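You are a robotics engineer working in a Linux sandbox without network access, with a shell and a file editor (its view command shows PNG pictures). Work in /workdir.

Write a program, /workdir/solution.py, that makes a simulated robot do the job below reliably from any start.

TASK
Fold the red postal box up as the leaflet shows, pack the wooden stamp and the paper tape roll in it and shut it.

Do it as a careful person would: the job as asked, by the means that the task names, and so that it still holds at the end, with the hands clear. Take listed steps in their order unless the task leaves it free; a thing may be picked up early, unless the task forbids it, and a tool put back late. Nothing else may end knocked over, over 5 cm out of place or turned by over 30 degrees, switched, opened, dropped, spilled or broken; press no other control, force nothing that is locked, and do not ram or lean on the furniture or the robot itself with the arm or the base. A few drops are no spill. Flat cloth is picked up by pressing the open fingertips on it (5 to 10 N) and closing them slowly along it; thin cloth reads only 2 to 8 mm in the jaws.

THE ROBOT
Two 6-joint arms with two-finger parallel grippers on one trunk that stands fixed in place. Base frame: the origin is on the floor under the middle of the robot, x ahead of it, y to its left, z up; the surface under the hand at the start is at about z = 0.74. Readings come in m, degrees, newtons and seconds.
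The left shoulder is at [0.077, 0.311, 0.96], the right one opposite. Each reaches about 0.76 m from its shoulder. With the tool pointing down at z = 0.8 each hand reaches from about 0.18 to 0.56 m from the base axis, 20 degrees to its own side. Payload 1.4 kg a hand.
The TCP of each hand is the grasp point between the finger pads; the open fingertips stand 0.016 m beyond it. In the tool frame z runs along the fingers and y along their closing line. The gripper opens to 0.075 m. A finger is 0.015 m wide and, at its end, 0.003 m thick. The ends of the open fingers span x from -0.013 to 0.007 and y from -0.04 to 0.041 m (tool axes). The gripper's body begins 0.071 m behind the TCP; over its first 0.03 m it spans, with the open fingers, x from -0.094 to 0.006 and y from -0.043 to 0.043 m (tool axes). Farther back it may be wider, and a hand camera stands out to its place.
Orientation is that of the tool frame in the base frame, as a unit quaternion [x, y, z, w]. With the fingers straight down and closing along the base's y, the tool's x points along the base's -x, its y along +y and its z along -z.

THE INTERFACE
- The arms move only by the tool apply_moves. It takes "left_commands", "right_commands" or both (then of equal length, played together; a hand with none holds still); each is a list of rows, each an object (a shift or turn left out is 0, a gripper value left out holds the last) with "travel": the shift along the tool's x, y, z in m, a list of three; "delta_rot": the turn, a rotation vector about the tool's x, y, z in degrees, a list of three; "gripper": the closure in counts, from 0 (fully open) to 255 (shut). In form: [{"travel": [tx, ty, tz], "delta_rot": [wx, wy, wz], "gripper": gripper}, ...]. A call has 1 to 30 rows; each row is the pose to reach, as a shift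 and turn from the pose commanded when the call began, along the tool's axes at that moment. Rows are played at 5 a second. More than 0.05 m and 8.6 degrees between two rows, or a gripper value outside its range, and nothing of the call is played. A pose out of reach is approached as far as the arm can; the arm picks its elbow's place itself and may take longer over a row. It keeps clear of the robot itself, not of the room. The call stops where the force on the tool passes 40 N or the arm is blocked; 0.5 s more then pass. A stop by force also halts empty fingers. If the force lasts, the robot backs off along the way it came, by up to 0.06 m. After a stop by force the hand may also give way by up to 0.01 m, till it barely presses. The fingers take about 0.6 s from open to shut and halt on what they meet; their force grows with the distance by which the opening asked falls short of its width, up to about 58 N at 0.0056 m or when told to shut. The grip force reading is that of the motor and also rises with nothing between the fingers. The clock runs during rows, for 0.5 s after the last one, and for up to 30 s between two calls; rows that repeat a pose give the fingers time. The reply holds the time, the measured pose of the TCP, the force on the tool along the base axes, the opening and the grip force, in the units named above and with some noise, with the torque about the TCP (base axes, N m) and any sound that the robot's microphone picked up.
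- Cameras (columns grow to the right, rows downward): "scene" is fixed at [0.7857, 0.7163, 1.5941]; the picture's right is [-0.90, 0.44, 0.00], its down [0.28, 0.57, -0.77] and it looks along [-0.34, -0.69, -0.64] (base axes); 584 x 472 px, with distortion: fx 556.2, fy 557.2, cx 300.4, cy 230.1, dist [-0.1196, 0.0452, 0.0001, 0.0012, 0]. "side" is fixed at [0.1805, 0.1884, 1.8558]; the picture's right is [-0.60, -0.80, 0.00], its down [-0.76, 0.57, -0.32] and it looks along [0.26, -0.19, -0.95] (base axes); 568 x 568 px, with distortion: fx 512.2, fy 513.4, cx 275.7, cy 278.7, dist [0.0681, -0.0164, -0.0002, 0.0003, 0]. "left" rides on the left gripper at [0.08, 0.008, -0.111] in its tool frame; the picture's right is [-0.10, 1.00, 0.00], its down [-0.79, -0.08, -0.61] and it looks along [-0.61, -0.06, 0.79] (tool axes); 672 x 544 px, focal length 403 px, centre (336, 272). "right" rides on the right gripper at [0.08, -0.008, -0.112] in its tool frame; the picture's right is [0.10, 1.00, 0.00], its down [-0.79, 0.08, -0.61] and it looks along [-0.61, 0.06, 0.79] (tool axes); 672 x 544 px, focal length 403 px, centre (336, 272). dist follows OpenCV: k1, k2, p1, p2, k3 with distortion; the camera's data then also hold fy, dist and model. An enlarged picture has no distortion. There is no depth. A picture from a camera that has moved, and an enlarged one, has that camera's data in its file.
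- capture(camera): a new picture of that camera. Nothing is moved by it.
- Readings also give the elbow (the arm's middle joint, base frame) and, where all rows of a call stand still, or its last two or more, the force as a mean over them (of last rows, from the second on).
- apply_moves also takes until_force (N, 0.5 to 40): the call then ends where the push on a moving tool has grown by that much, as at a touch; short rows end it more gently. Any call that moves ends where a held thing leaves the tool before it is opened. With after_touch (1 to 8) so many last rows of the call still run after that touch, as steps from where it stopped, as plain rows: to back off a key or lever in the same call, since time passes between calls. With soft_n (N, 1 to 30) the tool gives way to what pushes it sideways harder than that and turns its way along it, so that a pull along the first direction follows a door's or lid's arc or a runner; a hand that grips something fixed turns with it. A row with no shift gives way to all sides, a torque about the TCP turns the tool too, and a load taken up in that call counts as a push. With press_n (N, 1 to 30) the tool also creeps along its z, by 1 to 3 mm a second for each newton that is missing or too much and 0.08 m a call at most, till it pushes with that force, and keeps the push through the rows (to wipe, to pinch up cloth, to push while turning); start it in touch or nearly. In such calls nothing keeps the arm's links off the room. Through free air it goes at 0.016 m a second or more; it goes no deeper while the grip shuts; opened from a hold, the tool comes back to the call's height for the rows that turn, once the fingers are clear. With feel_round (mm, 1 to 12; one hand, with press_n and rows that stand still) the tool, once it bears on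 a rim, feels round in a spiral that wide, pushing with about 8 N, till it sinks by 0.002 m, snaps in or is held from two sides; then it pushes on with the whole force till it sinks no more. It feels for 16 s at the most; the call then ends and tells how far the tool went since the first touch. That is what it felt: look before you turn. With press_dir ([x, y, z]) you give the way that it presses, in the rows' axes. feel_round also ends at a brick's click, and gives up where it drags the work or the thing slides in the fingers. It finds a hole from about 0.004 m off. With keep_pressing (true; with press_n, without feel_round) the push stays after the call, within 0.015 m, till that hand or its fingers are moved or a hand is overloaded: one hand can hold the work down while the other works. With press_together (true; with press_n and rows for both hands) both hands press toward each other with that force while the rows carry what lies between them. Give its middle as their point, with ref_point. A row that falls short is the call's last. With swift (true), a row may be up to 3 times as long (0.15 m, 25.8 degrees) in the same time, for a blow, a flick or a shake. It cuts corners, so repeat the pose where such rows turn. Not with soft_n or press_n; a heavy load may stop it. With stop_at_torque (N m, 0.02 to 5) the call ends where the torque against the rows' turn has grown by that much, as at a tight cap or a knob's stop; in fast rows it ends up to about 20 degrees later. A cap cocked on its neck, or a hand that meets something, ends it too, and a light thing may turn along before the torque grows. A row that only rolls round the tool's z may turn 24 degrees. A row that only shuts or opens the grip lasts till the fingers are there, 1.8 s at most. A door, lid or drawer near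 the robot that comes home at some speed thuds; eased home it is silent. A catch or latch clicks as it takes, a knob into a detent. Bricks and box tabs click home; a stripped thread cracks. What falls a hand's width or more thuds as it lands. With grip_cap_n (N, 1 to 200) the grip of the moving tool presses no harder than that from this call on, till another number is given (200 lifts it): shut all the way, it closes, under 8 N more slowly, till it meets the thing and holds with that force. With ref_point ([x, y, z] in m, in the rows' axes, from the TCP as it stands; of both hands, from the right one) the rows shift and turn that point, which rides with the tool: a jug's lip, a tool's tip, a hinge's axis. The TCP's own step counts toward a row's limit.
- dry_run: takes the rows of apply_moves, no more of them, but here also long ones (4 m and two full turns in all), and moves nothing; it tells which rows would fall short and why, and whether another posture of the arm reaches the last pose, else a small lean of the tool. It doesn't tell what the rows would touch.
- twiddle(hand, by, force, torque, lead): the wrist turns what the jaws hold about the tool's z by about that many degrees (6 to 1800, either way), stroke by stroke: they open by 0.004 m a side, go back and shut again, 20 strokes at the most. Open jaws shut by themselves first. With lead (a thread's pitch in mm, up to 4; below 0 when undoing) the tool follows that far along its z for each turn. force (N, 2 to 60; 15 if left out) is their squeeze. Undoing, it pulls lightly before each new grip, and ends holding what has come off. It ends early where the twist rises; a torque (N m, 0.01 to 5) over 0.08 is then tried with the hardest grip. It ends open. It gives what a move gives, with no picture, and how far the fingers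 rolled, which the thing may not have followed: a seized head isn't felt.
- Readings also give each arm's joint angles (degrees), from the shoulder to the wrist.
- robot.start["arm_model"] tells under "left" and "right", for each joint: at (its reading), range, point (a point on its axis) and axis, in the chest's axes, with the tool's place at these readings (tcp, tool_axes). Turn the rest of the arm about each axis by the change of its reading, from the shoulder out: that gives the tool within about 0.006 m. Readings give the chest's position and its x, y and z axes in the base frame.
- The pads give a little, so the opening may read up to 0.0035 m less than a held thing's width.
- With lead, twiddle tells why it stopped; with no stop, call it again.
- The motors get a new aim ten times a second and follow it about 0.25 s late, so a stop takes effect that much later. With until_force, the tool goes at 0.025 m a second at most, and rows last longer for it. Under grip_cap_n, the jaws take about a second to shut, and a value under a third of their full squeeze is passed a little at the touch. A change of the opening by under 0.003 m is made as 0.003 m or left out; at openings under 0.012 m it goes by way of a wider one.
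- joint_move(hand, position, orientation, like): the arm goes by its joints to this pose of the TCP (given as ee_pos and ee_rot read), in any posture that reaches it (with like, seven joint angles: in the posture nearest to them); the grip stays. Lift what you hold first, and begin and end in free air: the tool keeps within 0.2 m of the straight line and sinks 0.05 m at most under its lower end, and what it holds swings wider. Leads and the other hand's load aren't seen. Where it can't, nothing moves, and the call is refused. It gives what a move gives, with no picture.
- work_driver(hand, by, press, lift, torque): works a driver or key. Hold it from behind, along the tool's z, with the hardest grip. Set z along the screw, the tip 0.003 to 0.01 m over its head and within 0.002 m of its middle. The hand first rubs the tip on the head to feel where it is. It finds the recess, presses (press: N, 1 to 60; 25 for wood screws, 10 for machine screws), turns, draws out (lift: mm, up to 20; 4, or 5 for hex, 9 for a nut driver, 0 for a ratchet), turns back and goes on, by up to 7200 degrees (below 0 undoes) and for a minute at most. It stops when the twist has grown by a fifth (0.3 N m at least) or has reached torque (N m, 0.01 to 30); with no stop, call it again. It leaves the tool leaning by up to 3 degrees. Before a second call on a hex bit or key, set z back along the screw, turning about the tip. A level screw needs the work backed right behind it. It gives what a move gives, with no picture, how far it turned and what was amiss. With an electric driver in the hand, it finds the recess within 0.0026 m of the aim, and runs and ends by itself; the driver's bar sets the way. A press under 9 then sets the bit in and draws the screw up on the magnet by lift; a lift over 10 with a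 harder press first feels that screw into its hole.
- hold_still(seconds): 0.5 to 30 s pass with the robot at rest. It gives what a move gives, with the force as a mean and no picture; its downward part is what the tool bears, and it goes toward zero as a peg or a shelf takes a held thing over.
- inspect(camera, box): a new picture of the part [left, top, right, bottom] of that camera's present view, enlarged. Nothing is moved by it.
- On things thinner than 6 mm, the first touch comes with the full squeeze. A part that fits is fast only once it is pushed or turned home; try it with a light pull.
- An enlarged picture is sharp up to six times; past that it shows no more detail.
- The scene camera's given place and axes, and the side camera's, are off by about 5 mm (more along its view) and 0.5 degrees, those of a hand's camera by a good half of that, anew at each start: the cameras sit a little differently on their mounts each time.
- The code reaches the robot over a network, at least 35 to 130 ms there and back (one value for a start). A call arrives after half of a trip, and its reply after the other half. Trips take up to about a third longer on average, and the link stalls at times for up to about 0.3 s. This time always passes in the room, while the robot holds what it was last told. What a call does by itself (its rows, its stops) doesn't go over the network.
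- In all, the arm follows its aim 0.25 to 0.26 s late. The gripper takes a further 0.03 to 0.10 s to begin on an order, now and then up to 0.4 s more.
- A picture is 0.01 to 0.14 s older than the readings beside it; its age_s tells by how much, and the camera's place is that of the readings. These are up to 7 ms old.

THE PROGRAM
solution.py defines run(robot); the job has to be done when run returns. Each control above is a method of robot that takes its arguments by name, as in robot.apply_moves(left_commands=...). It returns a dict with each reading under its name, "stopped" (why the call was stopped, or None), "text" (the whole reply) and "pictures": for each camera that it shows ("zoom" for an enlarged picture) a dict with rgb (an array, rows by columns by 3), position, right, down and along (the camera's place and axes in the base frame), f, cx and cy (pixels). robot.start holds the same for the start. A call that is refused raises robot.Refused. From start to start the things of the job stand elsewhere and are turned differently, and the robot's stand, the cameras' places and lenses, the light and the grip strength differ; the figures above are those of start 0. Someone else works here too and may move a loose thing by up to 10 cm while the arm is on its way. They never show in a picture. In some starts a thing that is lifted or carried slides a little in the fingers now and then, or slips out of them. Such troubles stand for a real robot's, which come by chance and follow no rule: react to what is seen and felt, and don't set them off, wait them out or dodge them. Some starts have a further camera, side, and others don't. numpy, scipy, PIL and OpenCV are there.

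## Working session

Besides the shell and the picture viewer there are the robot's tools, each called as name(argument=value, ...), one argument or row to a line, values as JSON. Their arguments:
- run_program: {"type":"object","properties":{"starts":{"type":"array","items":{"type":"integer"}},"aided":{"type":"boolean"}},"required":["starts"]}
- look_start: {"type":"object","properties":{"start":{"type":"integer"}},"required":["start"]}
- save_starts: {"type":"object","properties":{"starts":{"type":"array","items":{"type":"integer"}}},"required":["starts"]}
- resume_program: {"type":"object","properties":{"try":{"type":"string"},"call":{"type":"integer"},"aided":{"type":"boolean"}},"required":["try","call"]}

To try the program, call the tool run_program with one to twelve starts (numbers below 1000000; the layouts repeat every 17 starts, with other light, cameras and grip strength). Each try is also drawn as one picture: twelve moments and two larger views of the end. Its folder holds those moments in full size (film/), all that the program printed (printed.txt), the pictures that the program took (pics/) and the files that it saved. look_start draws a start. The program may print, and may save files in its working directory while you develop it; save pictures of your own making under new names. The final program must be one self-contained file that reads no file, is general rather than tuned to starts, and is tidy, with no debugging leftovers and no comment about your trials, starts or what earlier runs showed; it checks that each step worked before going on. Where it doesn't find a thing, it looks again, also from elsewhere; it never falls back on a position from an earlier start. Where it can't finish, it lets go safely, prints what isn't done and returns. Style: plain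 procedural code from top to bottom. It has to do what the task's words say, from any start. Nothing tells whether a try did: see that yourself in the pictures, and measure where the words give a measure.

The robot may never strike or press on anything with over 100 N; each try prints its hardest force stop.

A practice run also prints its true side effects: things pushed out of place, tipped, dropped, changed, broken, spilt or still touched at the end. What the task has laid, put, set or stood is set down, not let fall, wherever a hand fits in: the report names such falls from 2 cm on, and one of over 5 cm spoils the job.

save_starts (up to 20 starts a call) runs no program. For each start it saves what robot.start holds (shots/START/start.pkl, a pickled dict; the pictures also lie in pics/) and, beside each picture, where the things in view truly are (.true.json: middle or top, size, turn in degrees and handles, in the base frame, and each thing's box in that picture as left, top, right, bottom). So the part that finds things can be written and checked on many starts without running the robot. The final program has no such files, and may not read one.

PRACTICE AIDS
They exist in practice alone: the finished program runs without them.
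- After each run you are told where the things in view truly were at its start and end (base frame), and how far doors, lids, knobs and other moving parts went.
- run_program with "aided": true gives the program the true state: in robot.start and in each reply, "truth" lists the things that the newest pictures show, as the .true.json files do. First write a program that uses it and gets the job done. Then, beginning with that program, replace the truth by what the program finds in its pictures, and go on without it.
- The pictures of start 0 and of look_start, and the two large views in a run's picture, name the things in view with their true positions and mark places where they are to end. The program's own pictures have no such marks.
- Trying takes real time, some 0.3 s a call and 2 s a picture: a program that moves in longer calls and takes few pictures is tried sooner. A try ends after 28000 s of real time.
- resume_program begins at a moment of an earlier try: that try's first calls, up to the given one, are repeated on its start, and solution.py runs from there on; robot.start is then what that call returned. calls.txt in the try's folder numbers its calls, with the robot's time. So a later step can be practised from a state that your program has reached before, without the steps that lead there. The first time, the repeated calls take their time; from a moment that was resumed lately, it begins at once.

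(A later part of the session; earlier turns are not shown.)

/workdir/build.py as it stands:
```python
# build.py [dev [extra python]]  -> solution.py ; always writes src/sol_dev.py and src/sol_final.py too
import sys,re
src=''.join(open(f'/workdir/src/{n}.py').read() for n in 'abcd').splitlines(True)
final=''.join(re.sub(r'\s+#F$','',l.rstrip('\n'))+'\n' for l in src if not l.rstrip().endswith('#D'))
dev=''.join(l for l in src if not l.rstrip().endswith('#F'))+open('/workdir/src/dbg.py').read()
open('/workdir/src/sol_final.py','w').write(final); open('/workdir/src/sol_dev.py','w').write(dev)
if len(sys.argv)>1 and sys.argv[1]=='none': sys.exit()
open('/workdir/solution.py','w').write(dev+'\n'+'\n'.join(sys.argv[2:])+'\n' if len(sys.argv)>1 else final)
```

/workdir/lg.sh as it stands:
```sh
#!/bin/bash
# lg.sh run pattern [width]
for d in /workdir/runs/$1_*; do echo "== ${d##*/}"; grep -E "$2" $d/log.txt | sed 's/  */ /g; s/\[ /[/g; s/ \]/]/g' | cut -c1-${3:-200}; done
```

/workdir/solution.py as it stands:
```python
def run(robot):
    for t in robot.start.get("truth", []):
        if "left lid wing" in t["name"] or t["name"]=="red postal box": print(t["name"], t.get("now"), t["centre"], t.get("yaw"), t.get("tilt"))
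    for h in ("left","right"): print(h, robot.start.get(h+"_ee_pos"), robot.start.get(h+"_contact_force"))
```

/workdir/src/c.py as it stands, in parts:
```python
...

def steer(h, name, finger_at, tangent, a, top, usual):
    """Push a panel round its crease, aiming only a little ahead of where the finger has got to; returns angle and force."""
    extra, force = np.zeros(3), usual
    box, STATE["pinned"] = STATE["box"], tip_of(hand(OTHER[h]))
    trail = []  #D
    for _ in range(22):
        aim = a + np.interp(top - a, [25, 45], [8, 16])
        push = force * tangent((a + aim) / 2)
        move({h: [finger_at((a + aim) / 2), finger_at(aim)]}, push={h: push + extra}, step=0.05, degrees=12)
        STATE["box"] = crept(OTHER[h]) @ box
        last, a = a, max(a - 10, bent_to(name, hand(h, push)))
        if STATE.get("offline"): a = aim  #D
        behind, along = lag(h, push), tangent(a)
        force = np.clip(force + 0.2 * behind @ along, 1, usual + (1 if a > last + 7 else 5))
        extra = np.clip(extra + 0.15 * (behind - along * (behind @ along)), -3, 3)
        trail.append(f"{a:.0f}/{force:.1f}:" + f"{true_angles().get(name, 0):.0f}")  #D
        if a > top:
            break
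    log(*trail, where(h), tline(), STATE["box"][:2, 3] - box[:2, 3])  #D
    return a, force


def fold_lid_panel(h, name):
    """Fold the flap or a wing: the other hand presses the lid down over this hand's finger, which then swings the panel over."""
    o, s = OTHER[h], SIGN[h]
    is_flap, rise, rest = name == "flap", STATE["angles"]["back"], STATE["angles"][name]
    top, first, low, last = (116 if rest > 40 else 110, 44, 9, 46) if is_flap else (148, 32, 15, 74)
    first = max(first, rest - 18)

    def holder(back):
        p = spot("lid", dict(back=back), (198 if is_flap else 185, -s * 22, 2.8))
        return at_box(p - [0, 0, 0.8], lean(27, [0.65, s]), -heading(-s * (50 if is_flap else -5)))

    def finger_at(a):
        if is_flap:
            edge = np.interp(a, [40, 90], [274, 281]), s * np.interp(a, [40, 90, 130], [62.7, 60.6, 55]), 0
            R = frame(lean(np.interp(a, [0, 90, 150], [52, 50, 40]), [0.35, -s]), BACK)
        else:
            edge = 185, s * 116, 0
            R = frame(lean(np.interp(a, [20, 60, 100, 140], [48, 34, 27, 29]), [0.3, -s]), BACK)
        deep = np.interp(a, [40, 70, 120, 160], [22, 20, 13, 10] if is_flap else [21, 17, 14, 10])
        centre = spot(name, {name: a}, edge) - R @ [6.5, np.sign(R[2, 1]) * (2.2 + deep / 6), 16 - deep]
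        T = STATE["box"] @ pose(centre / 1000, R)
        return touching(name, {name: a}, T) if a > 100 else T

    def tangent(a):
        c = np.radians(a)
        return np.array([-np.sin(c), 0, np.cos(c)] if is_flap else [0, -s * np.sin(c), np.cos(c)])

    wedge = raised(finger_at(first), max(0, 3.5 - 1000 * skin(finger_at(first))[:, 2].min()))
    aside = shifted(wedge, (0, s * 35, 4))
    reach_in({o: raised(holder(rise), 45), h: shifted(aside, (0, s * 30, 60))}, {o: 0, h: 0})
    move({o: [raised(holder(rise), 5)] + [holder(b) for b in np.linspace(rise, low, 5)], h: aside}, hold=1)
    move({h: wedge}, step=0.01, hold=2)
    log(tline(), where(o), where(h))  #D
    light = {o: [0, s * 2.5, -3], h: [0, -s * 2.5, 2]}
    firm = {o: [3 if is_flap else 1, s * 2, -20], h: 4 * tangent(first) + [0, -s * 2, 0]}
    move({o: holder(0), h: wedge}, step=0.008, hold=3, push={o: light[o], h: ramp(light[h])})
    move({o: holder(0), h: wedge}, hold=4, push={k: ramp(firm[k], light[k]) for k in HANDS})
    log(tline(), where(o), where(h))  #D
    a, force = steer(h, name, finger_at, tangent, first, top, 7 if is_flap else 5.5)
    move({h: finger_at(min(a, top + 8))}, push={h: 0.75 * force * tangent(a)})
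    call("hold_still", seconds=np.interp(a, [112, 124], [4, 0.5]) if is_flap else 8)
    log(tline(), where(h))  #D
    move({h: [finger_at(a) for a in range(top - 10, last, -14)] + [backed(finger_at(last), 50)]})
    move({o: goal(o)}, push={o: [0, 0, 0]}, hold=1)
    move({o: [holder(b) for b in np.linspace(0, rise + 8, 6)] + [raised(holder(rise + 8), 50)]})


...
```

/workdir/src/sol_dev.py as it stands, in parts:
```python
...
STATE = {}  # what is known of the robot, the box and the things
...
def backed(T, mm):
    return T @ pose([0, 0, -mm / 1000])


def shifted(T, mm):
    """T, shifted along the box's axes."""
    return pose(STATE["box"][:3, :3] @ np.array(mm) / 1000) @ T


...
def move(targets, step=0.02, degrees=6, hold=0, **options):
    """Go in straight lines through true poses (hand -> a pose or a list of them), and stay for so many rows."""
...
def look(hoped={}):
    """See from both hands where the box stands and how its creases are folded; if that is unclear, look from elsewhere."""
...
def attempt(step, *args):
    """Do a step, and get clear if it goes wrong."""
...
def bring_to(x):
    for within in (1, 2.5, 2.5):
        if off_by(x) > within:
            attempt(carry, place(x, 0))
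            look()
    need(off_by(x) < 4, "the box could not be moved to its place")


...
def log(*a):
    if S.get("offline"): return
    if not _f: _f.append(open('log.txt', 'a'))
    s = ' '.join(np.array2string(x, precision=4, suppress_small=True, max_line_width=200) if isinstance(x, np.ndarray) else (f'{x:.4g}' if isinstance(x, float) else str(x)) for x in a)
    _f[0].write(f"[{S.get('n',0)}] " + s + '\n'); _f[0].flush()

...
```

resume_program(
  try="058_start56",
  call=321,
  aided=true,
)

```text
start 56: the program ran to its end; ended at 630 s after 0 calls; force stops 0; side effects: kit box lid is still touched; picture: runs/062_start56/film.png
truly, at the start (base frame, m): red postal box middle [0.375, -0.004, 0.741], turned -80.0 degrees; wooden stamp middle [0.376, 0.194, 0.749], turned -7.0 degrees; red postal box inside top [0.376, -0.004, 0.743], turned -80.0 degrees; paper tape roll middle [0.404, -0.221, 0.749], turned 83.0 degrees; red postal box right front ear middle [0.299, -0.124, 0.741], turned to -0.0 degrees (shut 90.0, open 0.0); red postal box right side middle [0.393, -0.108, 0.741], turned to -0.0 degrees (shut 90.0, open 0.0); red postal box front wall middle [0.283, -0.02, 0.741], turned to -0.0 degrees (shut 90.0, open 0.0); red postal box wall top middle [0.256, -0.025, 0.741], turned to -0.0 degrees (shut 90.0, open 0.0); red postal box inner wall middle [0.229, -0.029, 0.741], turned to 0.0 degrees (shut 90.0, open 0.0); red postal box right back ear middle [0.484, -0.092, 0.741], turned to 0.0 degrees (shut 90.0, open 0.0); red postal box left side middle [0.357, 0.1, 0.741], turned to -0.0 degrees (shut 90.0, open 0.0); red postal box left front ear middle [0.263, 0.084, 0.741], turned to -0.0 degrees (shut 90.0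, open 0.0); red postal box back wall middle [0.467, 0.012, 0.741], turned to -0.0 degrees (shut 90.0, open 0.0); red postal box left back ear middle [0.448, 0.115, 0.741], turned to 0.0 degrees (shut 90.0, open 0.0); red postal box right lid wing middle [0.572, -0.067, 0.741], turned to 0.0 degrees (shut 90.0, open 0.0); red postal box lid middle [0.553, 0.027, 0.741], turned to 0.0 degrees (shut 90.0, open 0.0)
truly, at the end (base frame, m): red postal box middle [0.357, -0.007, 0.771], turned -91.0 degrees; wooden stamp middle [0.376, 0.194, 0.749], turned -7.0 degrees; red postal box inside top [0.359, -0.007, 0.772], turned -91.0 degrees; paper tape roll middle [0.404, -0.221, 0.749], turned 83.0 degrees; red postal box lid middle [0.532, -0.01, 0.741], turned to 0.1 degrees (shut 90.0, open 0.0); red postal box left lid wing middle [0.536, 0.075, 0.758], turned to 64.3 degrees (shut 90.0, open 0.0); red postal box right lid wing middle [0.533, -0.089, 0.759], turned to 84.9 degrees (shut 90.0, open 0.0); red postal box back wall middle [0.444, -0.008, 0.741], turned to 25.1 degrees (shut 90.0, open 0.0); red postal box lid flap middle [0.606, -0.011, 0.758], turned to 58.7 degrees (shut 90.0, open 0.0); red postal box right back ear middle [0.428, -0.063, 0.764], turned to 84.4 degrees (shut 90.0, open 0.0); red postal box left back ear middle [0.429, 0.047, 0.764], turned to 86.0 degrees (shut 90.0, open 0.0); red postal box right side middle [0.366, -0.089, 0.793], turned to 89.1 degrees (shut 90.0, open 0.0); red postal box left side middle [0.369, 0.075, 0.793], turned to 89.1 degrees (shut 90.0, open 0.0); red postal box wall top middle [0.318, -0.006, 0.843], turned to 89.0 degrees (shut 90.0, open 0.0); red postal box front wall middle [0.304, -0.006, 0.822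], turned to 89.4 degrees (shut 90.0, open 0.0); red postal box leaflet middle [0.83, -0.021, 0.873], turned -87.0 degrees
truly, parts that move: red postal box right front ear turns from 90 (shut) to 0 (open) degrees: -0 at the start, -0 to -0 on the way, -0 at the end; red postal box right side turns from 90 (shut) to 0 (open) degrees: -0 at the start, -0 to 89.1 on the way, 89.1 at the end; red postal box front wall turns from 90 (shut) to 0 (open) degrees: -0 at the start, -0 to 89.4 on the way, 89.4 at the end; red postal box wall top turns from 90 (shut) to 0 (open) degrees: -0 at the start, -0 to 89 on the way, 89 at the end; red postal box inner wall turns from 90 (shut) to 0 (open) degrees: 0 at the start, 0 to 0 on the way, 0 at the end; red postal box right back ear turns from 90 (shut) to 0 (open) degrees: 0 at the start, 0 to 84.4 on the way, 84.4 at the end; red postal box left side turns from 90 (shut) to 0 (open) degrees: -0 at the start, -0 to 89.1 on the way, 89.1 at the end; red postal box left front ear turns from 90 (shut) to 0 (open) degrees: -0 at the start, -0 to -0 on the way, -0 at the end
red postal box None [0.357, -0.007, 0.771] -91.0 25
red postal box left lid wing 64.3 [0.536, 0.075, 0.758] None None
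left [0.5396, 0.0316, 0.7863] [-0.3, -0.4, 0.9]
right [0.5183, -0.0303, 0.759] [-2.1, -1.4, 20.3]
```

```bash
cd /workdir && for d in runs/057_*; do echo "== $d"; sed -n '/STEP make_lid/,/STEP pack/p' $d/log.txt | grep -E "/[0-9.]+:[0-9]+ |LOOK" | sed 's/  */ /g; s/\[ /[/g; s/ \]/]/g' | sed -E 's/ F \[.*//; s/LOOK fit [0-9.]+ box [^ ]+/   ->/; s/t=.*//' | tail -n +3 | cut -c1-220; done
```

```text
== runs/057_start35
[280] 57/4.2:50 84/3.6:70 92/4.4:75 96/5.5:77 103/6.3:83 127/5.6:116 139/5.1:129 147/5.1:138 152/5.5:144 r tip [194.2 -46. 21.1] lag [1.3 -1.1 2.1]
[289]    -> right wing=86 back=24 
[303] 59/3.8:52 79/3.8:67 92/5.3:75 98/6.2:81 112/6.4:96 131/5.6:119 144/5.1:132 151/5.1:141 l tip [189.6 49.2 19.7] lag [-3.3 2.8 -0.6]
[312]    -> left wing=87 back=24 
== runs/057_start36
[259] 57/4.2:52 80/3.9:68 90/5.6:75 93/6.9:78 112/6.5:96 132/5.7:118 140/5.7:126 153/5.0:145 r tip [192.8 -47.5 19.7] lag [-0.2 0.9 -2.2]
[268]    -> right wing=88 back=24 
[282] 54/4.6:44 79/4.1:64 98/5.2:75 105/6.0:80 124/5.6:100 135/5.3:116 143/5.1:127 157/4.5:144 l tip [190.3 48. 17.4] lag [-3.1 2.1 -3.1]
[291]    -> left wing=89 back=23 
== runs/057_start37
[272] 54/4.7:47 82/3.8:68 93/5.6:76 98/6.7:78 110/6.5:92 127/6.1:114 140/5.5:128 152/5.0:142 r tip [192.1 -50. 19.2] lag [-0.9 -2. -2.5]
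[281]    -> right wing=86 back=24 
[295] 54/4.7:46 84/3.7:68 96/5.4:76 103/6.3:82 119/6.3:100 134/5.7:117 144/5.4:130 156/4.9:145 l tip [190. 48.4 17.1] lag [-2.8 2.2 -2.9]
[304]    -> left wing=88 back=23 
== runs/057_start38
[265] 57/4.1:52 82/3.7:70 91/5.6:75 100/6.3:84 113/6.5:96 131/5.9:117 143/5.4:132 154/5.0:146 r tip [195. -46.3 19.4] lag [2.2 0.4 -1.2]
[274]    -> right wing=88 back=24 
[288] 57/4.2:50 82/3.8:68 95/5.3:76 102/6.2:81 128/5.2:117 138/4.9:125 148/4.7:135 158/4.5:146 l tip [189.9 45.8 17.3] lag [-3. 1.4 -1.1]
[297]    -> left wing=88 back=24 
== runs/057_start39
[268] 58/4.1:48 87/3.3:67 97/3.8:74 102/5.0:75 112/5.6:85 128/5.2:108 137/5.1:121 147/4.9:136 154/5.0:145 r tip [192. -43.9 20.5] lag [-0.9 1.2 1.5]
[277]    -> right wing=87 back=24 
[288]    -> 
[303] 59/3.9:51 86/3.3:70 93/4.1:75 100/5.1:78 113/5.4:91 128/5.0:109 138/4.9:123 146/4.8:134 154/4.8:143 l tip [190.3 44.2 20.4] lag [-2.5 -0.9 1.3]
[312]    -> left wing=87 back=24 
== runs/057_start40
[313]    -> 
[327] 56/4.4:50 81/3.8:69 92/5.6:75 97/6.6:81 112/6.5:96 130/5.9:119 142/5.5:130 154/5.0:144 r tip [194.3 -48.5 19.2] lag [1.3 -1. -2.]
[336]    -> right wing=88 back=24 
[350] 56/4.3:49 84/3.6:69 92/4.4:75 95/5.6:77 106/6.1:86 133/4.8:120 142/4.7:130 152/4.4:143 l tip [188.4 49.1 19.5] lag [-4.5 1.9 -1.4]
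[359]    -> left wing=87 back=24 
== runs/057_start41
[281]    -> 
[295] 57/4.1:51 81/3.8:69 90/5.6:75 99/6.3:84 119/5.9:105 131/5.6:117 145/5.0:133 157/4.4:146 r tip [191.5 -50.8 16.] lag [-1.5 -4.8 -3.9]
[304]    -> right wing=89 back=24 
[318] 54/4.5:48 81/3.9:68 91/5.6:75 99/6.4:82 115/6.4:98 127/6.3:111 140/5.7:126 154/5.0:146 l tip [194.4 43.9 21.4] lag [1.5 -4.4 -0.4]
[327]    -> left wing=89 back=24 
== runs/057_start42
[270]    -> 
[284] 55/4.5:51 78/4.1:69 87/5.8:75 94/6.5:82 112/6.4:99 129/5.9:117 143/5.2:131 154/4.8:144 r tip [190.5 -50.4 17.8] lag [-2.4 -3.6 -2.9]
[293]    -> right wing=88 back=24 
[307] 52/4.9:45 81/3.9:67 93/5.5:75 102/6.2:84 121/5.8:110 134/5.4:122 146/4.9:135 157/4.5:147 l tip [189.2 46.7 17.6] lag [-3.7 1.2 -1.8]
[316]    -> left wing=89 back=25 
== runs/057_start44
[294] 54/4.6:50 78/4.1:68 88/5.8:75 95/6.6:84 124/5.3:116 134/5.0:124 148/4.4:138 159/4.0:149 r tip [187.2 -48. 15.7] lag [-5.7 -3.5 -2.9]
[303]    -> right wing=89 back=24 
[317] 60/4.0:50 81/3.8:66 97/5.1:75 103/6.1:80 121/5.9:100 134/5.4:118 143/5.3:129 154/5.0:142 l tip [192.1 46.3 20.1] lag [-0.9 -0.2 -0.3]
[326]    -> left wing=88 back=24 
== runs/057_start45
[279] 55/4.5:51 78/4.0:69 87/5.8:75 96/6.4:83 124/5.3:115 138/4.6:128 145/4.7:135 156/4.3:146 r tip [193.2 -47.2 18.1] lag [0.3 -1.6 -1.4]
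[288]    -> right wing=89 back=24 
[301] 51/5.0:44 82/3.8:67 93/5.6:76 102/6.3:83 128/5.3:116 138/5.0:124 150/4.4:140 l tip [187. 49.2 20.1] lag [-5.9 -0.4 -2.7]
[310]    -> left wing=85 back=24 
== runs/057_start46
[289]    -> 
[303] 56/4.3:50 82/3.7:69 93/5.5:76 99/6.4:81 116/6.4:100 133/5.7:119 142/5.7:129 154/5.1:146 r tip [194.3 -46.5 19.3] lag [1.3 1. -1.9]
[312]    -> right wing=88 back=23 
[326] 57/4.2:49 82/3.7:69 94/5.4:76 100/6.4:80 124/5.5:110 136/5.2:121 146/4.9:135 156/4.6:146 l tip [189.7 46.5 18.2] lag [-3.1 1.1 -1.2]
[335]    -> left wing=89 back=23 
== runs/057_start50
[289] 55/4.5:51 78/4.0:69 89/5.7:76 98/6.4:87 124/5.4:118 134/5.2:125 146/4.6:138 158/4.1:151 r tip [190.9 -47.3 15.9] lag [-2. -2.3 -3.2]
[298]    -> right wing=91 back=24 
[313] 59/3.9:50 85/3.5:69 92/4.2:75 96/5.4:76 108/5.8:88 126/5.4:110 135/5.3:122 142/5.4:130 150/5.4:139 l tip [191.6 47.5 22.2] lag [-1.4 0.1 1.1]
[322]    -> left wing=86 back=24 
```

```bash
cd /workdir && python3 - <<'E'
p='src/c.py'; s=open(p).read()
s=s.replace('''    top, first, low, last = (116 if rest > 40 else 110, 44, 9, 46) if is_flap else (148, 32, 15, 74)''',
'''    top, first, low, last = (116 if rest > 40 else 110, 44, 9, 46) if is_flap else (152, 32, 15, 116)''')
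s=s.replace('''            edge = 185, s * 116, 0
''','''            edge = 185, s * np.interp(a, [95, 125], [116, 112]), 0
''')
s=s.replace('''    move({h: [finger_at(a) for a in range(top - 10, last, -14)] + [backed(finger_at(last), 50)]})
''','''    clear = backed(finger_at(last), 50) if is_flap else shifted(finger_at(last), (0, s * 12, 55))
    move({h: [finger_at(a) for a in range(top - 10, last, -14)] + [finger_at(last)] * (not is_flap) + [clear]})
''')
open(p,'w').write(s)
E
cat > /tmp/extra.py <<'E'
def wings_test():
    for h in ("left","left","left","right","right"):
        attempt(fold_lid_panel, h, h + " wing")
        look({h + " wing": 88, "back": 25})
RESUME=((59,57),"wings_test")
E
python3 build.py dev "$(cat /tmp/extra.py)"; sed -n '275,279p' runs/059_start56/calls.txt
```

```text
275 551.2 s apply_moves
276 551.2 s capture
277 551.4 s capture
278 556.0 s apply_moves
279 557.1 s apply_moves
```

resume_program(
  try="059_start56",
  call=277,
  aided=true,
)

```text
start 56: the program ran to its end; ended at 752 s after 104 calls; force stops 0; side effects: none; picture: runs/063_start56/film.png
truly, at the start (base frame, m): red postal box middle [0.375, -0.004, 0.741], turned -80.0 degrees; wooden stamp middle [0.376, 0.194, 0.749], turned -7.0 degrees; red postal box inside top [0.376, -0.004, 0.743], turned -80.0 degrees; paper tape roll middle [0.404, -0.221, 0.749], turned 83.0 degrees; red postal box right front ear middle [0.299, -0.124, 0.741], turned to -0.0 degrees (shut 90.0, open 0.0); red postal box right side middle [0.393, -0.108, 0.741], turned to -0.0 degrees (shut 90.0, open 0.0); red postal box front wall middle [0.283, -0.02, 0.741], turned to -0.0 degrees (shut 90.0, open 0.0); red postal box wall top middle [0.256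, -0.025, 0.741], turned to -0.0 degrees (shut 90.0, open 0.0); red postal box inner wall middle [0.229, -0.029, 0.741], turned to 0.0 degrees (shut 90.0, open 0.0); red postal box right back ear middle [0.484, -0.092, 0.741], turned to 0.0 degrees (shut 90.0, open 0.0); red postal box left side middle [0.357, 0.1, 0.741], turned to -0.0 degrees (shut 90.0, open 0.0); red postal box left front ear middle [0.263, 0.084, 0.741], turned to -0.0 degrees (shut 90.0, open 0.0); red postal box back wall middle [0.467, 0.012, 0.741], turned to -0.0 degrees (shut 90.0, open 0.0); red postal box left back ear middle [0.448, 0.115, 0.741], turned to 0.0 degrees (shut 90.0, open 0.0); red postal box right lid wing middle [0.572, -0.067, 0.741], turned to 0.0 degrees (shut 90.0, open 0.0); red postal box lid middle [0.553, 0.027, 0.741], turned to 0.0 degrees (shut 90.0, open 0.0)
truly, at the end (base frame, m): red postal box middle [0.371, -0.002, 0.741], turned -99.0 degrees; wooden stamp middle [0.376, 0.194, 0.749], turned -7.0 degrees; red postal box inside top [0.373, -0.002, 0.743], turned -99.0 degrees; paper tape roll middle [0.404, -0.221, 0.749], turned 83.0 degrees; red postal box left side middle [0.384, 0.079, 0.766], turned to 89.1 degrees (shut 90.0, open 0.0); red postal box right side middle [0.359, -0.083, 0.766], turned to 89.1 degrees (shut 90.0, open 0.0); red postal box left front ear middle [0.314, 0.06, 0.766], turned to 89.6 degrees (shut 90.0, open 0.0); red postal box right lid wing middle [0.524, -0.109, 0.805], turned to 71.9 degrees (shut 90.0, open 0.0); red postal box right back ear middle [0.429, -0.067, 0.766], turned to 86.1 degrees (shut 90.0, open 0.0); red postal box wall top middle [0.306, 0.008, 0.79], turned to 88.8 degrees (shut 90.0, open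 0.0); red postal box left back ear middle [0.446, 0.042, 0.766], turned to 85.6 degrees (shut 90.0, open 0.0); red postal box front wall middle [0.303, 0.009, 0.766], turned to 89.4 degrees (shut 90.0, open 0.0); red postal box inner wall middle [0.31, 0.007, 0.766], turned to 90.4 degrees (shut 90.0, open 0.0)
truly, parts that move: red postal box right front ear turns from 90 (shut) to 0 (open) degrees: -0 at the start, -24.7 to 152.3 on the way, 89.6 at the end; red postal box right side turns from 90 (shut) to 0 (open) degrees: -0 at the start, -0.1 to 145 on the way, 89.1 at the end; red postal box front wall turns from 90 (shut) to 0 (open) degrees: -0 at the start, -0.1 to 90.7 on the way, 89.4 at the end; red postal box wall top turns from 90 (shut) to 0 (open) degrees: -0 at the start, -0 to 98.4 on the way, 88.8 at the end; red postal box inner wall turns from 90 (shut) to 0 (open) degrees: 0 at the start, 0 to 110.2 on the way, 90.4 at the end; red postal box right back ear turns from 90 (shut) to 0 (open) degrees: 0 at the start, -24.6 to 154.7 on the way, 86.1 at the end; red postal box left side turns from 90 (shut) to 0 (open) degrees: -0 at the start, -0.1 to 144.1 on the way, 89.1 at the end; red postal box left front ear turns from 90 (shut) to 0 (open) degrees: -0 at the start, -21.5 to 151.8 on the way, 89.6 at the end
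The box is folded, packed and shut.
```

```bash
cd /workdir && ./lg.sh 063 "." 260 | sed -E 's/ F \[[^]]*\]//g; s/ op 0.0//g'
```

```text
== 063_start56
[277] STEP wings_test
[277] DO fold_lid_panel left left wing
[281] box=0.348,-0.005,-1,t8 Rlidwing=89 r tip [178.9 -22.1 33.1] lag [-1.8 -0.1 1.3] l tip [192.6 101.7 4.1] lag [-3. -0.2 -1.9]
[283] box=0.349,-0.003,-2,t25 Llidwing=38 r tip [173. -21.7 -3.7] lag [-12. 0.3 -5.7] l tip [196.8 93.6 8.1] lag [1.3 -8.3 2.2]
[292] 65/3.4:56 85/3.6:68 96/4.1:75 101/5.1:76 110/5.7:84 131/5.2:108 140/5.0:118 149/4.9:130 156/5.0:138 l tip [192.1 52.3 15.3] lag [-0.7 4.8 -0.9] Llidwing=138 [-0.0002 0.0001]
[294] l tip [193. 53.7 15.8] lag [0.1 5.8 -0.8]
[301] LOOK fit 0.92 box 0.324,0.001,-1.8 left wing=83 back=25 t=592 ERR 0.9,-0.4,0.6 
[301] DO fold_lid_panel left left wing
[305] box=0.344,-0.003,-2,t9 Llidwing=82 r tip [178.9 -21.9 33.2] lag [-1.8 0.1 1.4] l tip [193.4 89.7 20.6] lag [-0.8 -0.2 0.5]
[307] box=0.349,-0.003,-2,t25 Llidwing=108 r tip [174.7 -19.1 -3.9] lag [-10.3 2.9 -5.9] l tip [197.1 66.8 31.] lag [3. -23.1 10.9]
[313] 55/1.0:82 93/1.0:65 125/1.0:66 141/1.0:66 150/1.0:66 167/1.0:66 l tip [194.6 49. 11.1] lag [1.7 1.9 -4.7] Llidwing=66 [-0.0002 0.0006]
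[315] l tip [194.1 46.6 11.] lag [1.2 0.1 -4.1]
[322] LOOK fit 0.92 box 0.331,-0.000,3.1 left wing=67 back=24 t=632 ERR -0.0,-0.2,0.6 
[322] DO fold_lid_panel left left wing
[326] box=0.351,-0.005,2,t9 r tip [178.8 -21.7 31.9] lag [-1.9 0.3 0.] l tip [195.6 96.7 13.3] lag [0.7 -0.4 1.2]
[328] box=0.358,-0.004,2,t25 Llidwing=89 r tip [172.9 -19.5 -4.] lag [-12.1 2.5 -6.] l tip [198.9 78.1 23.7] lag [4. -19. 11.6]
[333] 107/2.5:105 135/1.3:114 144/1.2:125 150/1.5:142 154/2.0:147 l tip [204.1 46.1 19.4] lag [11.1 -1. 3.4] Llidwing=147 [0.0001 0.0004]
[335] Llidwing=145 l tip [201.8 49.5 19.9] lag [8.9 0.6 2.4]
[342] LOOK fit 0.93 box 0.333,-0.000,3.0 left wing=87 back=25 t=670 ERR 0.3,-0.9,0.4 
[342] DO fold_lid_panel right right wing
[346] box=0.353,-0.004,2,t9 Llidwing=86 l tip [179.9 21.9 31.9] lag [-0.8 -0.1 0.1] r tip [191.1 -85.6 21.2] lag [-2.9 0.9 -1.1]
[348] box=0.360,-0.005,2,t25 Rlidwing=114 l tip [173.4 20.4 -6.1] lag [-11.6 -1.6 -8.1] r tip [195.4 -61.5 31.8] lag [1.4 25. 9.4]
[353] 62/1.0:98 102/1.0:71 129/1.0:72 145/1.0:72 155/1.0:72 r tip [195. -50.6 16.4] lag [2.1 -1.5 -1.3] Rlidwing=72 [-0. -0.0001]
[355] r tip [194.6 -48.4 15.1] lag [1.7 0.1 -2.]
[362] LOOK fit 0.92 box 0.343,0.002,-2.2 right wing=73 back=24 t=709 ERR 0.8,-0.5,0.2 
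[362] DO fold_lid_panel right right wing
[366] box=0.363,-0.002,-3,t8 l tip [181.6 22.1 33.3] lag [0.9 0.1 1.5] r tip [193.2 -95.5 16.6] lag [-1.4 -0.7 1.3]
[368] box=0.368,-0.003,-4,t25 Rlidwing=99 l tip [174.8 19.6 -6.5] lag [-10.2 -2.4 -8.5] r tip [195.9 -73.3 27.9] lag [1.3 21.5 12.6]
[371] 112/2.2:92 151/1.0:66 182/1.0:72 r tip [193.3 -51.8 3.7] lag [0.3 -5.2 -11.7] Rlidwing=72 [-0.0001 -0.0003]
[373] r tip [192. -46.2 5.6] lag [-0.8 0.2 -9.5]
[380] LOOK fit 0.87 box 0.352,0.004,-7.5 right wing=72 back=24 t=746 ERR -0.1,1.0,0.9 
```

```bash
cd /workdir && for d in runs/05[3-7]_*; do [ -f $d/log.txt ] || continue; n=$(grep -c "DO fold_lid_panel right flap" $d/log.txt); echo "$d $n $(grep -c 'DO fold_lid_panel.*wing' $d/log.txt) $(grep -E '^\[[0-9]+\] DO ' $d/log.txt | awk '{print $3}' | sort | uniq -c | awk '{printf "%s:%s ", $2,$1}')"; done; for d in runs/057_*; do sed -n '/STEP make_lid/,/STEP pack/p' $d/log.txt | grep -E "/[0-9.]+:[0-9]+ |LOOK" | sed 's/  */ /g; s/\[ /[/g; s/ \]/]/g' | sed -E 's/ F \[.*//; s/LOOK fit [0-9.]+ box [^ ]+/   ->/; s/t=.*//' | head -2 | tr '\n' ' ' | cut -c1-220; echo; done
```

```text
runs/053_start16 0 0 
runs/053_start18 0 0 
runs/053_start21 0 0 
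runs/053_start26 0 0 
runs/053_start29 0 0 
runs/053_start31 0 0 
runs/054_start16 0 0 
runs/055_start19 0 0 
runs/055_start20 0 0 
runs/055_start22 0 0 
runs/055_start23 0 0 
runs/055_start24 0 0 
runs/055_start25 0 0 
runs/055_start27 0 0 
runs/055_start28 0 0 
runs/056_start32 0 0 back_ear:2 carry:3 drag:1 ear:2 lid_panel:3 roll_over:1 shut:1 side:2 tip_back:1 tip_front:1 
runs/056_start33 0 0 drag:1 
runs/056_start34 0 0 back_ear:2 carry:2 drag:1 ear:2 lid_panel:4 roll_over:1 shut:1 side:2 tip_back:1 tip_front:1 
runs/056_start43 0 0 back_ear:2 carry:2 drag:1 ear:2 lid_panel:3 roll_over:1 shut:1 side:2 tip_back:1 tip_front:1 
runs/057_start35 1 2 carry:1 drag:1 fold_ear:4 fold_lid_panel:3 fold_side:2 roll_over:1 shift_thing:3 shut:1 tip_back:1 tip_front:1 
runs/057_start36 1 2 carry:1 drag:1 fold_ear:4 fold_lid_panel:3 fold_side:2 roll_over:1 shift_thing:2 shut:1 tip_back:1 tip_front:1 
runs/057_start37 1 2 carry:2 drag:1 fold_ear:4 fold_lid_panel:3 fold_side:2 roll_over:1 shift_thing:2 shut:1 tip_back:1 tip_front:1 
runs/057_start38 1 2 carry:2 drag:1 fold_ear:4 fold_lid_panel:3 fold_side:2 roll_over:1 shift_thing:2 shut:1 tip_back:1 tip_front:1 
runs/057_start39 1 2 carry:2 drag:1 fold_ear:4 fold_lid_panel:3 fold_side:2 roll_over:1 shift_thing:2 shut:1 tip_back:1 tip_front:1 
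runs/057_start40 1 2 carry:3 drag:2 fold_ear:4 fold_lid_panel:3 fold_side:2 roll_over:1 shift_thing:2 shut:1 tip_back:1 tip_front:1 
runs/057_start41 1 2 carry:3 drag:1 fold_ear:4 fold_lid_panel:3 fold_side:2 roll_over:1 shift_thing:3 shut:1 tip_back:1 tip_front:1 
runs/057_start42 1 2 carry:3 drag:1 fold_ear:4 fold_lid_panel:3 fold_side:2 roll_over:1 shift_thing:2 shut:1 tip_back:1 tip_front:1 
runs/057_start44 1 2 carry:3 drag:1 fold_ear:4 fold_lid_panel:3 fold_side:2 roll_over:1 shift_thing:3 shut:1 tip_back:1 tip_front:1 
runs/057_start45 1 2 carry:1 drag:1 fold_ear:4 fold_lid_panel:3 fold_side:2 roll_over:1 shift_thing:3 shut:1 tip_back:1 tip_front:1 
runs/057_start46 1 2 carry:2 drag:1 fold_ear:4 fold_lid_panel:3 fold_side:2 roll_over:1 shift_thing:4 shut:1 tip_back:1 tip_front:1 
runs/057_start50 1 2 carry:2 drag:1 fold_ear:4 fold_lid_panel:3 fold_side:2 roll_over:1 shift_thing:3 shut:1 tip_back:1 tip_front:1 
[256] 55/7.4:53 72/7.1:75 95/5.8:105 111/5.0:116 r tip [246.6 -52.4 21.5] lag [-2.3 -0.1 -3.4] [265]    -> flap=69 back=26  

[236] 48/7.8:39 54/8.2:48 64/8.0:59 84/7.3:82 120/4.9:116 r tip [244.4 -51.5 19.6] lag [-10.6 1.2 -4.8] [245]    -> flap=66 back=25  

[249] 50/7.8:47 59/8.0:59 75/7.8:76 106/5.8:108 138/4.0:132 r tip [238.1 -51.7 19.7] lag [-5.1 0.5 -5.1] [258]    -> flap=72 back=26  

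[242] 52/7.5:44 62/7.8:55 81/7.3:77 108/5.4:107 129/4.4:121 r tip [240.4 -53. 19.3] lag [-1.8 -0.9 -5.5] [251]    -> flap=68 back=26  

[244] 48/7.9:44 56/8.0:53 71/7.9:70 93/6.8:98 115/5.4:114 r tip [243.7 -50.5 22.2] lag [-6.4 2.1 -2.6] [253]    -> flap=67 back=25  

[293] 49/7.9:46 59/8.0:58 75/7.7:78 104/5.9:109 136/4.1:132 r tip [237.3 -49.4 21.9] lag [-7. 2.7 -3.] [302]    -> flap=78 back=25  

[261] 49/7.9:52 64/7.8:69 88/6.6:97 115/4.8:116 r tip [249.1 -54.8 15.4] lag [-3.6 -2.2 -9.2] [270]    -> flap=66 back=26  

[250] 51/7.5:46 57/8.2:53 74/7.8:72 109/5.4:109 141/3.5:133 r tip [236.1 -51.7 19.4] lag [-5.7 0.2 -5.4] [259]    -> flap=72 back=25  

[271] 44/8.2:51 48/8.9:57 56/8.0:65 69/8.0:79 88/7.4:100 106/6.5:113 137/4.8:139 r tip [229.1 -42.5 26.2] lag [-14.1 9.7 1.4] [280]    -> flap=79 back=25  

[256] 46/8.0:43 58/8.0:56 76/7.4:76 105/5.5:106 138/3.7:131 r tip [236.3 -49.2 20.7] lag [-7.5 3. -4.] [265]    -> flap=73 back=26  

[269] 57/7.4:53 78/6.7:80 101/5.2:106 121/4.3:118 r tip [242.7 -52.5 22.4] lag [-2.8 -0.3 -2.5] [278]    -> flap=67 back=25  

[266] 52/7.8:52 67/7.6:72 98/5.7:109 118/4.7:121 r tip [243. -51.3 21.1] lag [-4.1 1. -3.8] [275]    -> flap=70 back=25  
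```

```bash
cd /workdir && python3 - <<'E'
p='src/c.py'; s=open(p).read()
s=s.replace('''def steer(h, name, finger_at, tangent, a, top, usual):
    """Push a panel round its crease, aiming only a little ahead of where the finger has got to; returns angle and force."""
    extra, force = np.zeros(3), usual
''','''def steer(h, name, finger_at, tangent, a, top, force, usual):
    """Push a panel round its crease, aiming only a little ahead of where the finger has got to; returns angle and force."""
    extra = np.zeros(3)
''')
s=s.replace('''    first = max(first, rest - 18)

    def holder(back):''','''    first, usual = max(first, rest - 14), 7 if is_flap else 5.5
    stiff = np.interp(rest, [10, 50], [1, 0])  # a panel that was folded before gives way at first

    def holder(back):''')
s=s.replace('''    light = {o: [0, s * 2.5, -3], h: [0, -s * 2.5, 2]}
    firm = {o: [3 if is_flap else 1, s * 2, -20], h: 4 * tangent(first) + [0, -s * 2, 0]}
''','''    light = {o: [0, s * 2.5 * stiff, -3], h: stiff * np.array([0, -s * 2.5, 2])}
    firm = {o: [3 if is_flap else 1, s * 2, -20], h: stiff * (4 * tangent(first) + [0, -s * 2, 0])}
''')
s=s.replace('''first, top, 7 if is_flap else 5.5)''','''first, top, max(1, stiff * usual), usual)''')
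open(p,'w').write(s)
E
python3 build.py dev "$(cat /tmp/extra.py)"
```

```text
(no output)
```

resume_program(
  try="059_start56",
  call=277,
  aided=true,
)

```text
start 56: the program ran to its end; ended at 763 s after 117 calls; force stops 0; side effects: none; picture: runs/064_start56/film.png
truly, at the start (base frame, m): red postal box middle [0.375, -0.004, 0.741], turned -80.0 degrees; wooden stamp middle [0.376, 0.194, 0.749], turned -7.0 degrees; red postal box inside top [0.376, -0.004, 0.743], turned -80.0 degrees; paper tape roll middle [0.404, -0.221, 0.749], turned 83.0 degrees; red postal box right front ear middle [0.299, -0.124, 0.741], turned to -0.0 degrees (shut 90.0, open 0.0); red postal box right side middle [0.393, -0.108, 0.741], turned to -0.0 degrees (shut 90.0, open 0.0); red postal box front wall middle [0.283, -0.02, 0.741], turned to -0.0 degrees (shut 90.0, open 0.0); red postal box wall top middle [0.256, -0.025, 0.741], turned to -0.0 degrees (shut 90.0, open 0.0); red postal box inner wall middle [0.229, -0.029, 0.741], turned to 0.0 degrees (shut 90.0, open 0.0); red postal box right back ear middle [0.484, -0.092, 0.741], turned to 0.0 degrees (shut 90.0, open 0.0); red postal box left side middle [0.357, 0.1, 0.741], turned to -0.0 degrees (shut 90.0, open 0.0); red postal box left front ear middle [0.263, 0.084, 0.741], turned to -0.0 degrees (shut 90.0, open 0.0); red postal box back wall middle [0.467, 0.012, 0.741], turned to -0.0 degrees (shut 90.0, open 0.0); red postal box left back ear middle [0.448, 0.115, 0.741], turned to 0.0 degrees (shut 90.0, open 0.0); red postal box right lid wing middle [0.572, -0.067, 0.741], turned to 0.0 degrees (shut 90.0, open 0.0); red postal box lid middle [0.553, 0.027, 0.741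], turned to 0.0 degrees (shut 90.0, open 0.0)
truly, at the end (base frame, m): red postal box middle [0.351, -0.004, 0.741], turned -92.0 degrees; wooden stamp middle [0.376, 0.194, 0.749], turned -7.0 degrees; red postal box inside top [0.353, -0.005, 0.743], turned -92.0 degrees; paper tape roll middle [0.404, -0.221, 0.749], turned 83.0 degrees; red postal box left side middle [0.354, 0.077, 0.766], turned to 89.1 degrees (shut 90.0, open 0.0); red postal box right side middle [0.347, -0.086, 0.766], turned to 89.1 degrees (shut 90.0, open 0.0); red postal box right back ear middle [0.416, -0.062, 0.766], turned to 86.2 degrees (shut 90.0, open 0.0); red postal box left back ear middle [0.421, 0.048, 0.766], turned to 85.6 degrees (shut 90.0, open 0.0); red postal box right lid wing middle [0.513, -0.089, 0.806], turned to 89.3 degrees (shut 90.0, open 0.0); red postal box left lid wing middle [0.52, 0.067, 0.806], turned to 85.2 degrees (shut 90.0, open 0.0); red postal box wall top middle [0.285, -0.002, 0.79], turned to 88.8 degrees (shut 90.0, open 0.0); red postal box inner wall middle [0.289, -0.002, 0.766], turned to 90.4 degrees (shut 90.0, open 0.0); red postal box front wall middle [0.282, -0.002, 0.766], turned to 89.4 degrees (shut 90.0, open 0.0)
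truly, parts that move: red postal box right front ear turns from 90 (shut) to 0 (open) degrees: -0 at the start, -0 to -0 on the way, -0 at the end; red postal box right side turns from 90 (shut) to 0 (open) degrees: -0 at the start, -0 to 89.1 on the way, 89.1 at the end; red postal box front wall turns from 90 (shut) to 0 (open) degrees: -0 at the start, -0 to 89.4 on the way, 89.4 at the end; red postal box wall top turns from 90 (shut) to 0 (open) degrees: -0 at the start, -0 to 88.9 on the way, 88.8 at the end; red postal box inner wall turns from 90 (shut) to 0 (open) degrees: 0 at the start, 0 to 90.4 on the way, 90.4 at the end; red postal box right back ear turns from 90 (shut) to 0 (open) degrees: 0 at the start, 0 to 86.3 on the way, 86.2 at the end; red postal box left side turns from 90 (shut) to 0 (open) degrees: -0 at the start, -0 to 89.1 on the way, 89.1 at the end; red postal box left front ear turns from 90 (shut) to 0 (open) degrees: -0 at the start, -0 to -0 on the way, -0 at the end
The box is folded, packed and shut.
```

```bash
cd /workdir && ./lg.sh 064 "." 260 | sed -E 's/ F \[[^]]*\]//g; s/ op 0.0//g; s/[lr] tip \[1[78][^]]*\] lag \[[^]]*\] ([lr] tip)/\1/'
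```

```text
== 064_start56
[277] STEP wings_test
[277] DO fold_lid_panel left left wing
[281] box=0.348,-0.005,-1,t9 Rlidwing=89 l tip [192.2 101.8 5.6] lag [-3.4 -0.1 -0.4]
[283] box=0.352,-0.006,-2,t25 Llidwing=41 l tip [198.5 92.9 10.9] lag [3. -9. 4.9]
[291] 62/3.6:54 84/3.5:68 99/5.0:76 105/5.9:79 121/6.0:94 137/5.4:115 146/5.3:126 155/5.2:137 l tip [190.2 51.9 16.2] lag [-2.7 3. -1.3] Llidwing=137 [-0. 0.0001]
[293] l tip [190.6 53. 15.4] lag [-2.3 4.4 -1.8]
[300] LOOK fit 0.93 box 0.327,-0.001,-1.1 left wing=83 back=25 t=591 ERR 0.1,-1.1,0.4 
[300] DO fold_lid_panel left left wing
[304] box=0.347,-0.006,-2,t9 Llidwing=82 l tip [193.1 87. 22.3] lag [-0.9 -0.9 0.7]
[306] box=0.352,-0.006,-2,t25 l tip [193.3 86.9 22.3] lag [-0.7 -1.1 0.7]
[315] 95/1.1:87 110/1.2:99 119/1.7:107 130/1.8:118 134/2.3:120 139/2.5:128 147/2.6:137 150/3.2:140 152/3.8:143 l tip [194.9 47.6 19.9] lag [2.1 0.2 3.7] Llidwing=143 [-0.0009 0.0011]
[317] l tip [194.8 48.7 20.1] lag [1.8 -1. 1.9]
[324] LOOK fit 0.93 box 0.329,-0.001,-0.8 left wing=86 back=25 t=633 ERR 0.7,-0.6,0.6 
[324] DO fold_lid_panel left left wing
[328] box=0.348,-0.005,-2,t9 Llidwing=85 l tip [193.1 87. 22.9] lag [-0.9 0.7 0.3]
[330] box=0.354,-0.005,-2,t25 l tip [193.3 86.8 22.9] lag [-0.7 0.6 0.3]
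[338] 98/1.1:91 112/1.3:102 121/1.8:110 130/1.9:119 136/2.1:125 140/2.6:129 148/2.6:137 154/2.8:144 l tip [193.9 50.8 16.9] lag [1. 2.5 -0.] Llidwing=144 [-0. 0.0001]
[340] l tip [194.4 52.4 18.6] lag [1.5 3.6 1.1]
[347] LOOK fit 0.91 box 0.330,0.000,-1.0 left wing=87 back=25 t=675 ERR 1.0,-0.7,0.5 
[347] DO fold_lid_panel right right wing
[351] box=0.350,-0.004,-2,t9 Llidwing=85 r tip [192.8 -84.8 22.5] lag [-1.1 -0.6 -0.9]
[353] box=0.355,-0.005,-1,t26 l tip [169.1 25.1 -6.8] lag [-15.9 3.1 -8.8] r tip [193. -84.7 22.4] lag [-0.9 -0.5 -1.]
[361] 106/1.0:95 119/1.4:106 126/1.7:114 130/2.3:117 137/2.4:124 145/2.3:135 149/2.9:138 155/3.0:145 r tip [193.7 -50.6 16.3] lag [0.8 -2.8 -0.2] Rlidwing=145 [0. -0.0005]
[363] r tip [194.3 -51.8 17.1] lag [1.4 -3.5 0.1]
[370] LOOK fit 0.93 box 0.331,0.001,-1.0 right wing=90 back=25 t=716 ERR 0.6,0.3,0.4 
[370] DO fold_lid_panel right right wing
[374] box=0.351,-0.004,-2,t9 Rlidwing=89 r tip [191.5 -84.4 22.] lag [-2.4 -0.3 -1.4]
[376] box=0.357,-0.005,-2,t25 r tip [191.7 -84.2 22.] lag [-2.2 -0. -1.4]
[384] 102/1.2:96 116/1.4:108 124/1.8:116 128/2.4:119 137/2.3:129 143/2.5:136 148/2.9:142 154/3.1:147 r tip [193.9 -48.7 18.1] lag [1. -0.8 1.5] Rlidwing=147 [-0.0004 -0.0005]
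[386] r tip [192.7 -50.7 18.] lag [-0.2 -1.6 0.3]
[393] LOOK fit 0.93 box 0.332,0.001,-1.3 right wing=90 back=24 t=757 ERR -0.1,0.0,0.1 
```

```bash
cd /workdir && sed -i 's/else (152, 32, 15, 116)/else (156, 32, 15, 116)/' src/c.py && cat > /tmp/extra.py <<'E'
_fold = fold
def fold(name, least, x, step, *args, hoped):
    _fold(name, least, x, step, *args, hoped=hoped)
    if step is not roll_over:
        if x: bring_to(x)
        log("AGAIN", name, STATE["angles"][name])
        attempt(step, *args)
        look(hoped)
        _fold(name, least, x, step, *args, hoped=hoped)
E
python3 build.py dev "$(cat /tmp/extra.py)"
```

```text
(no output)
```

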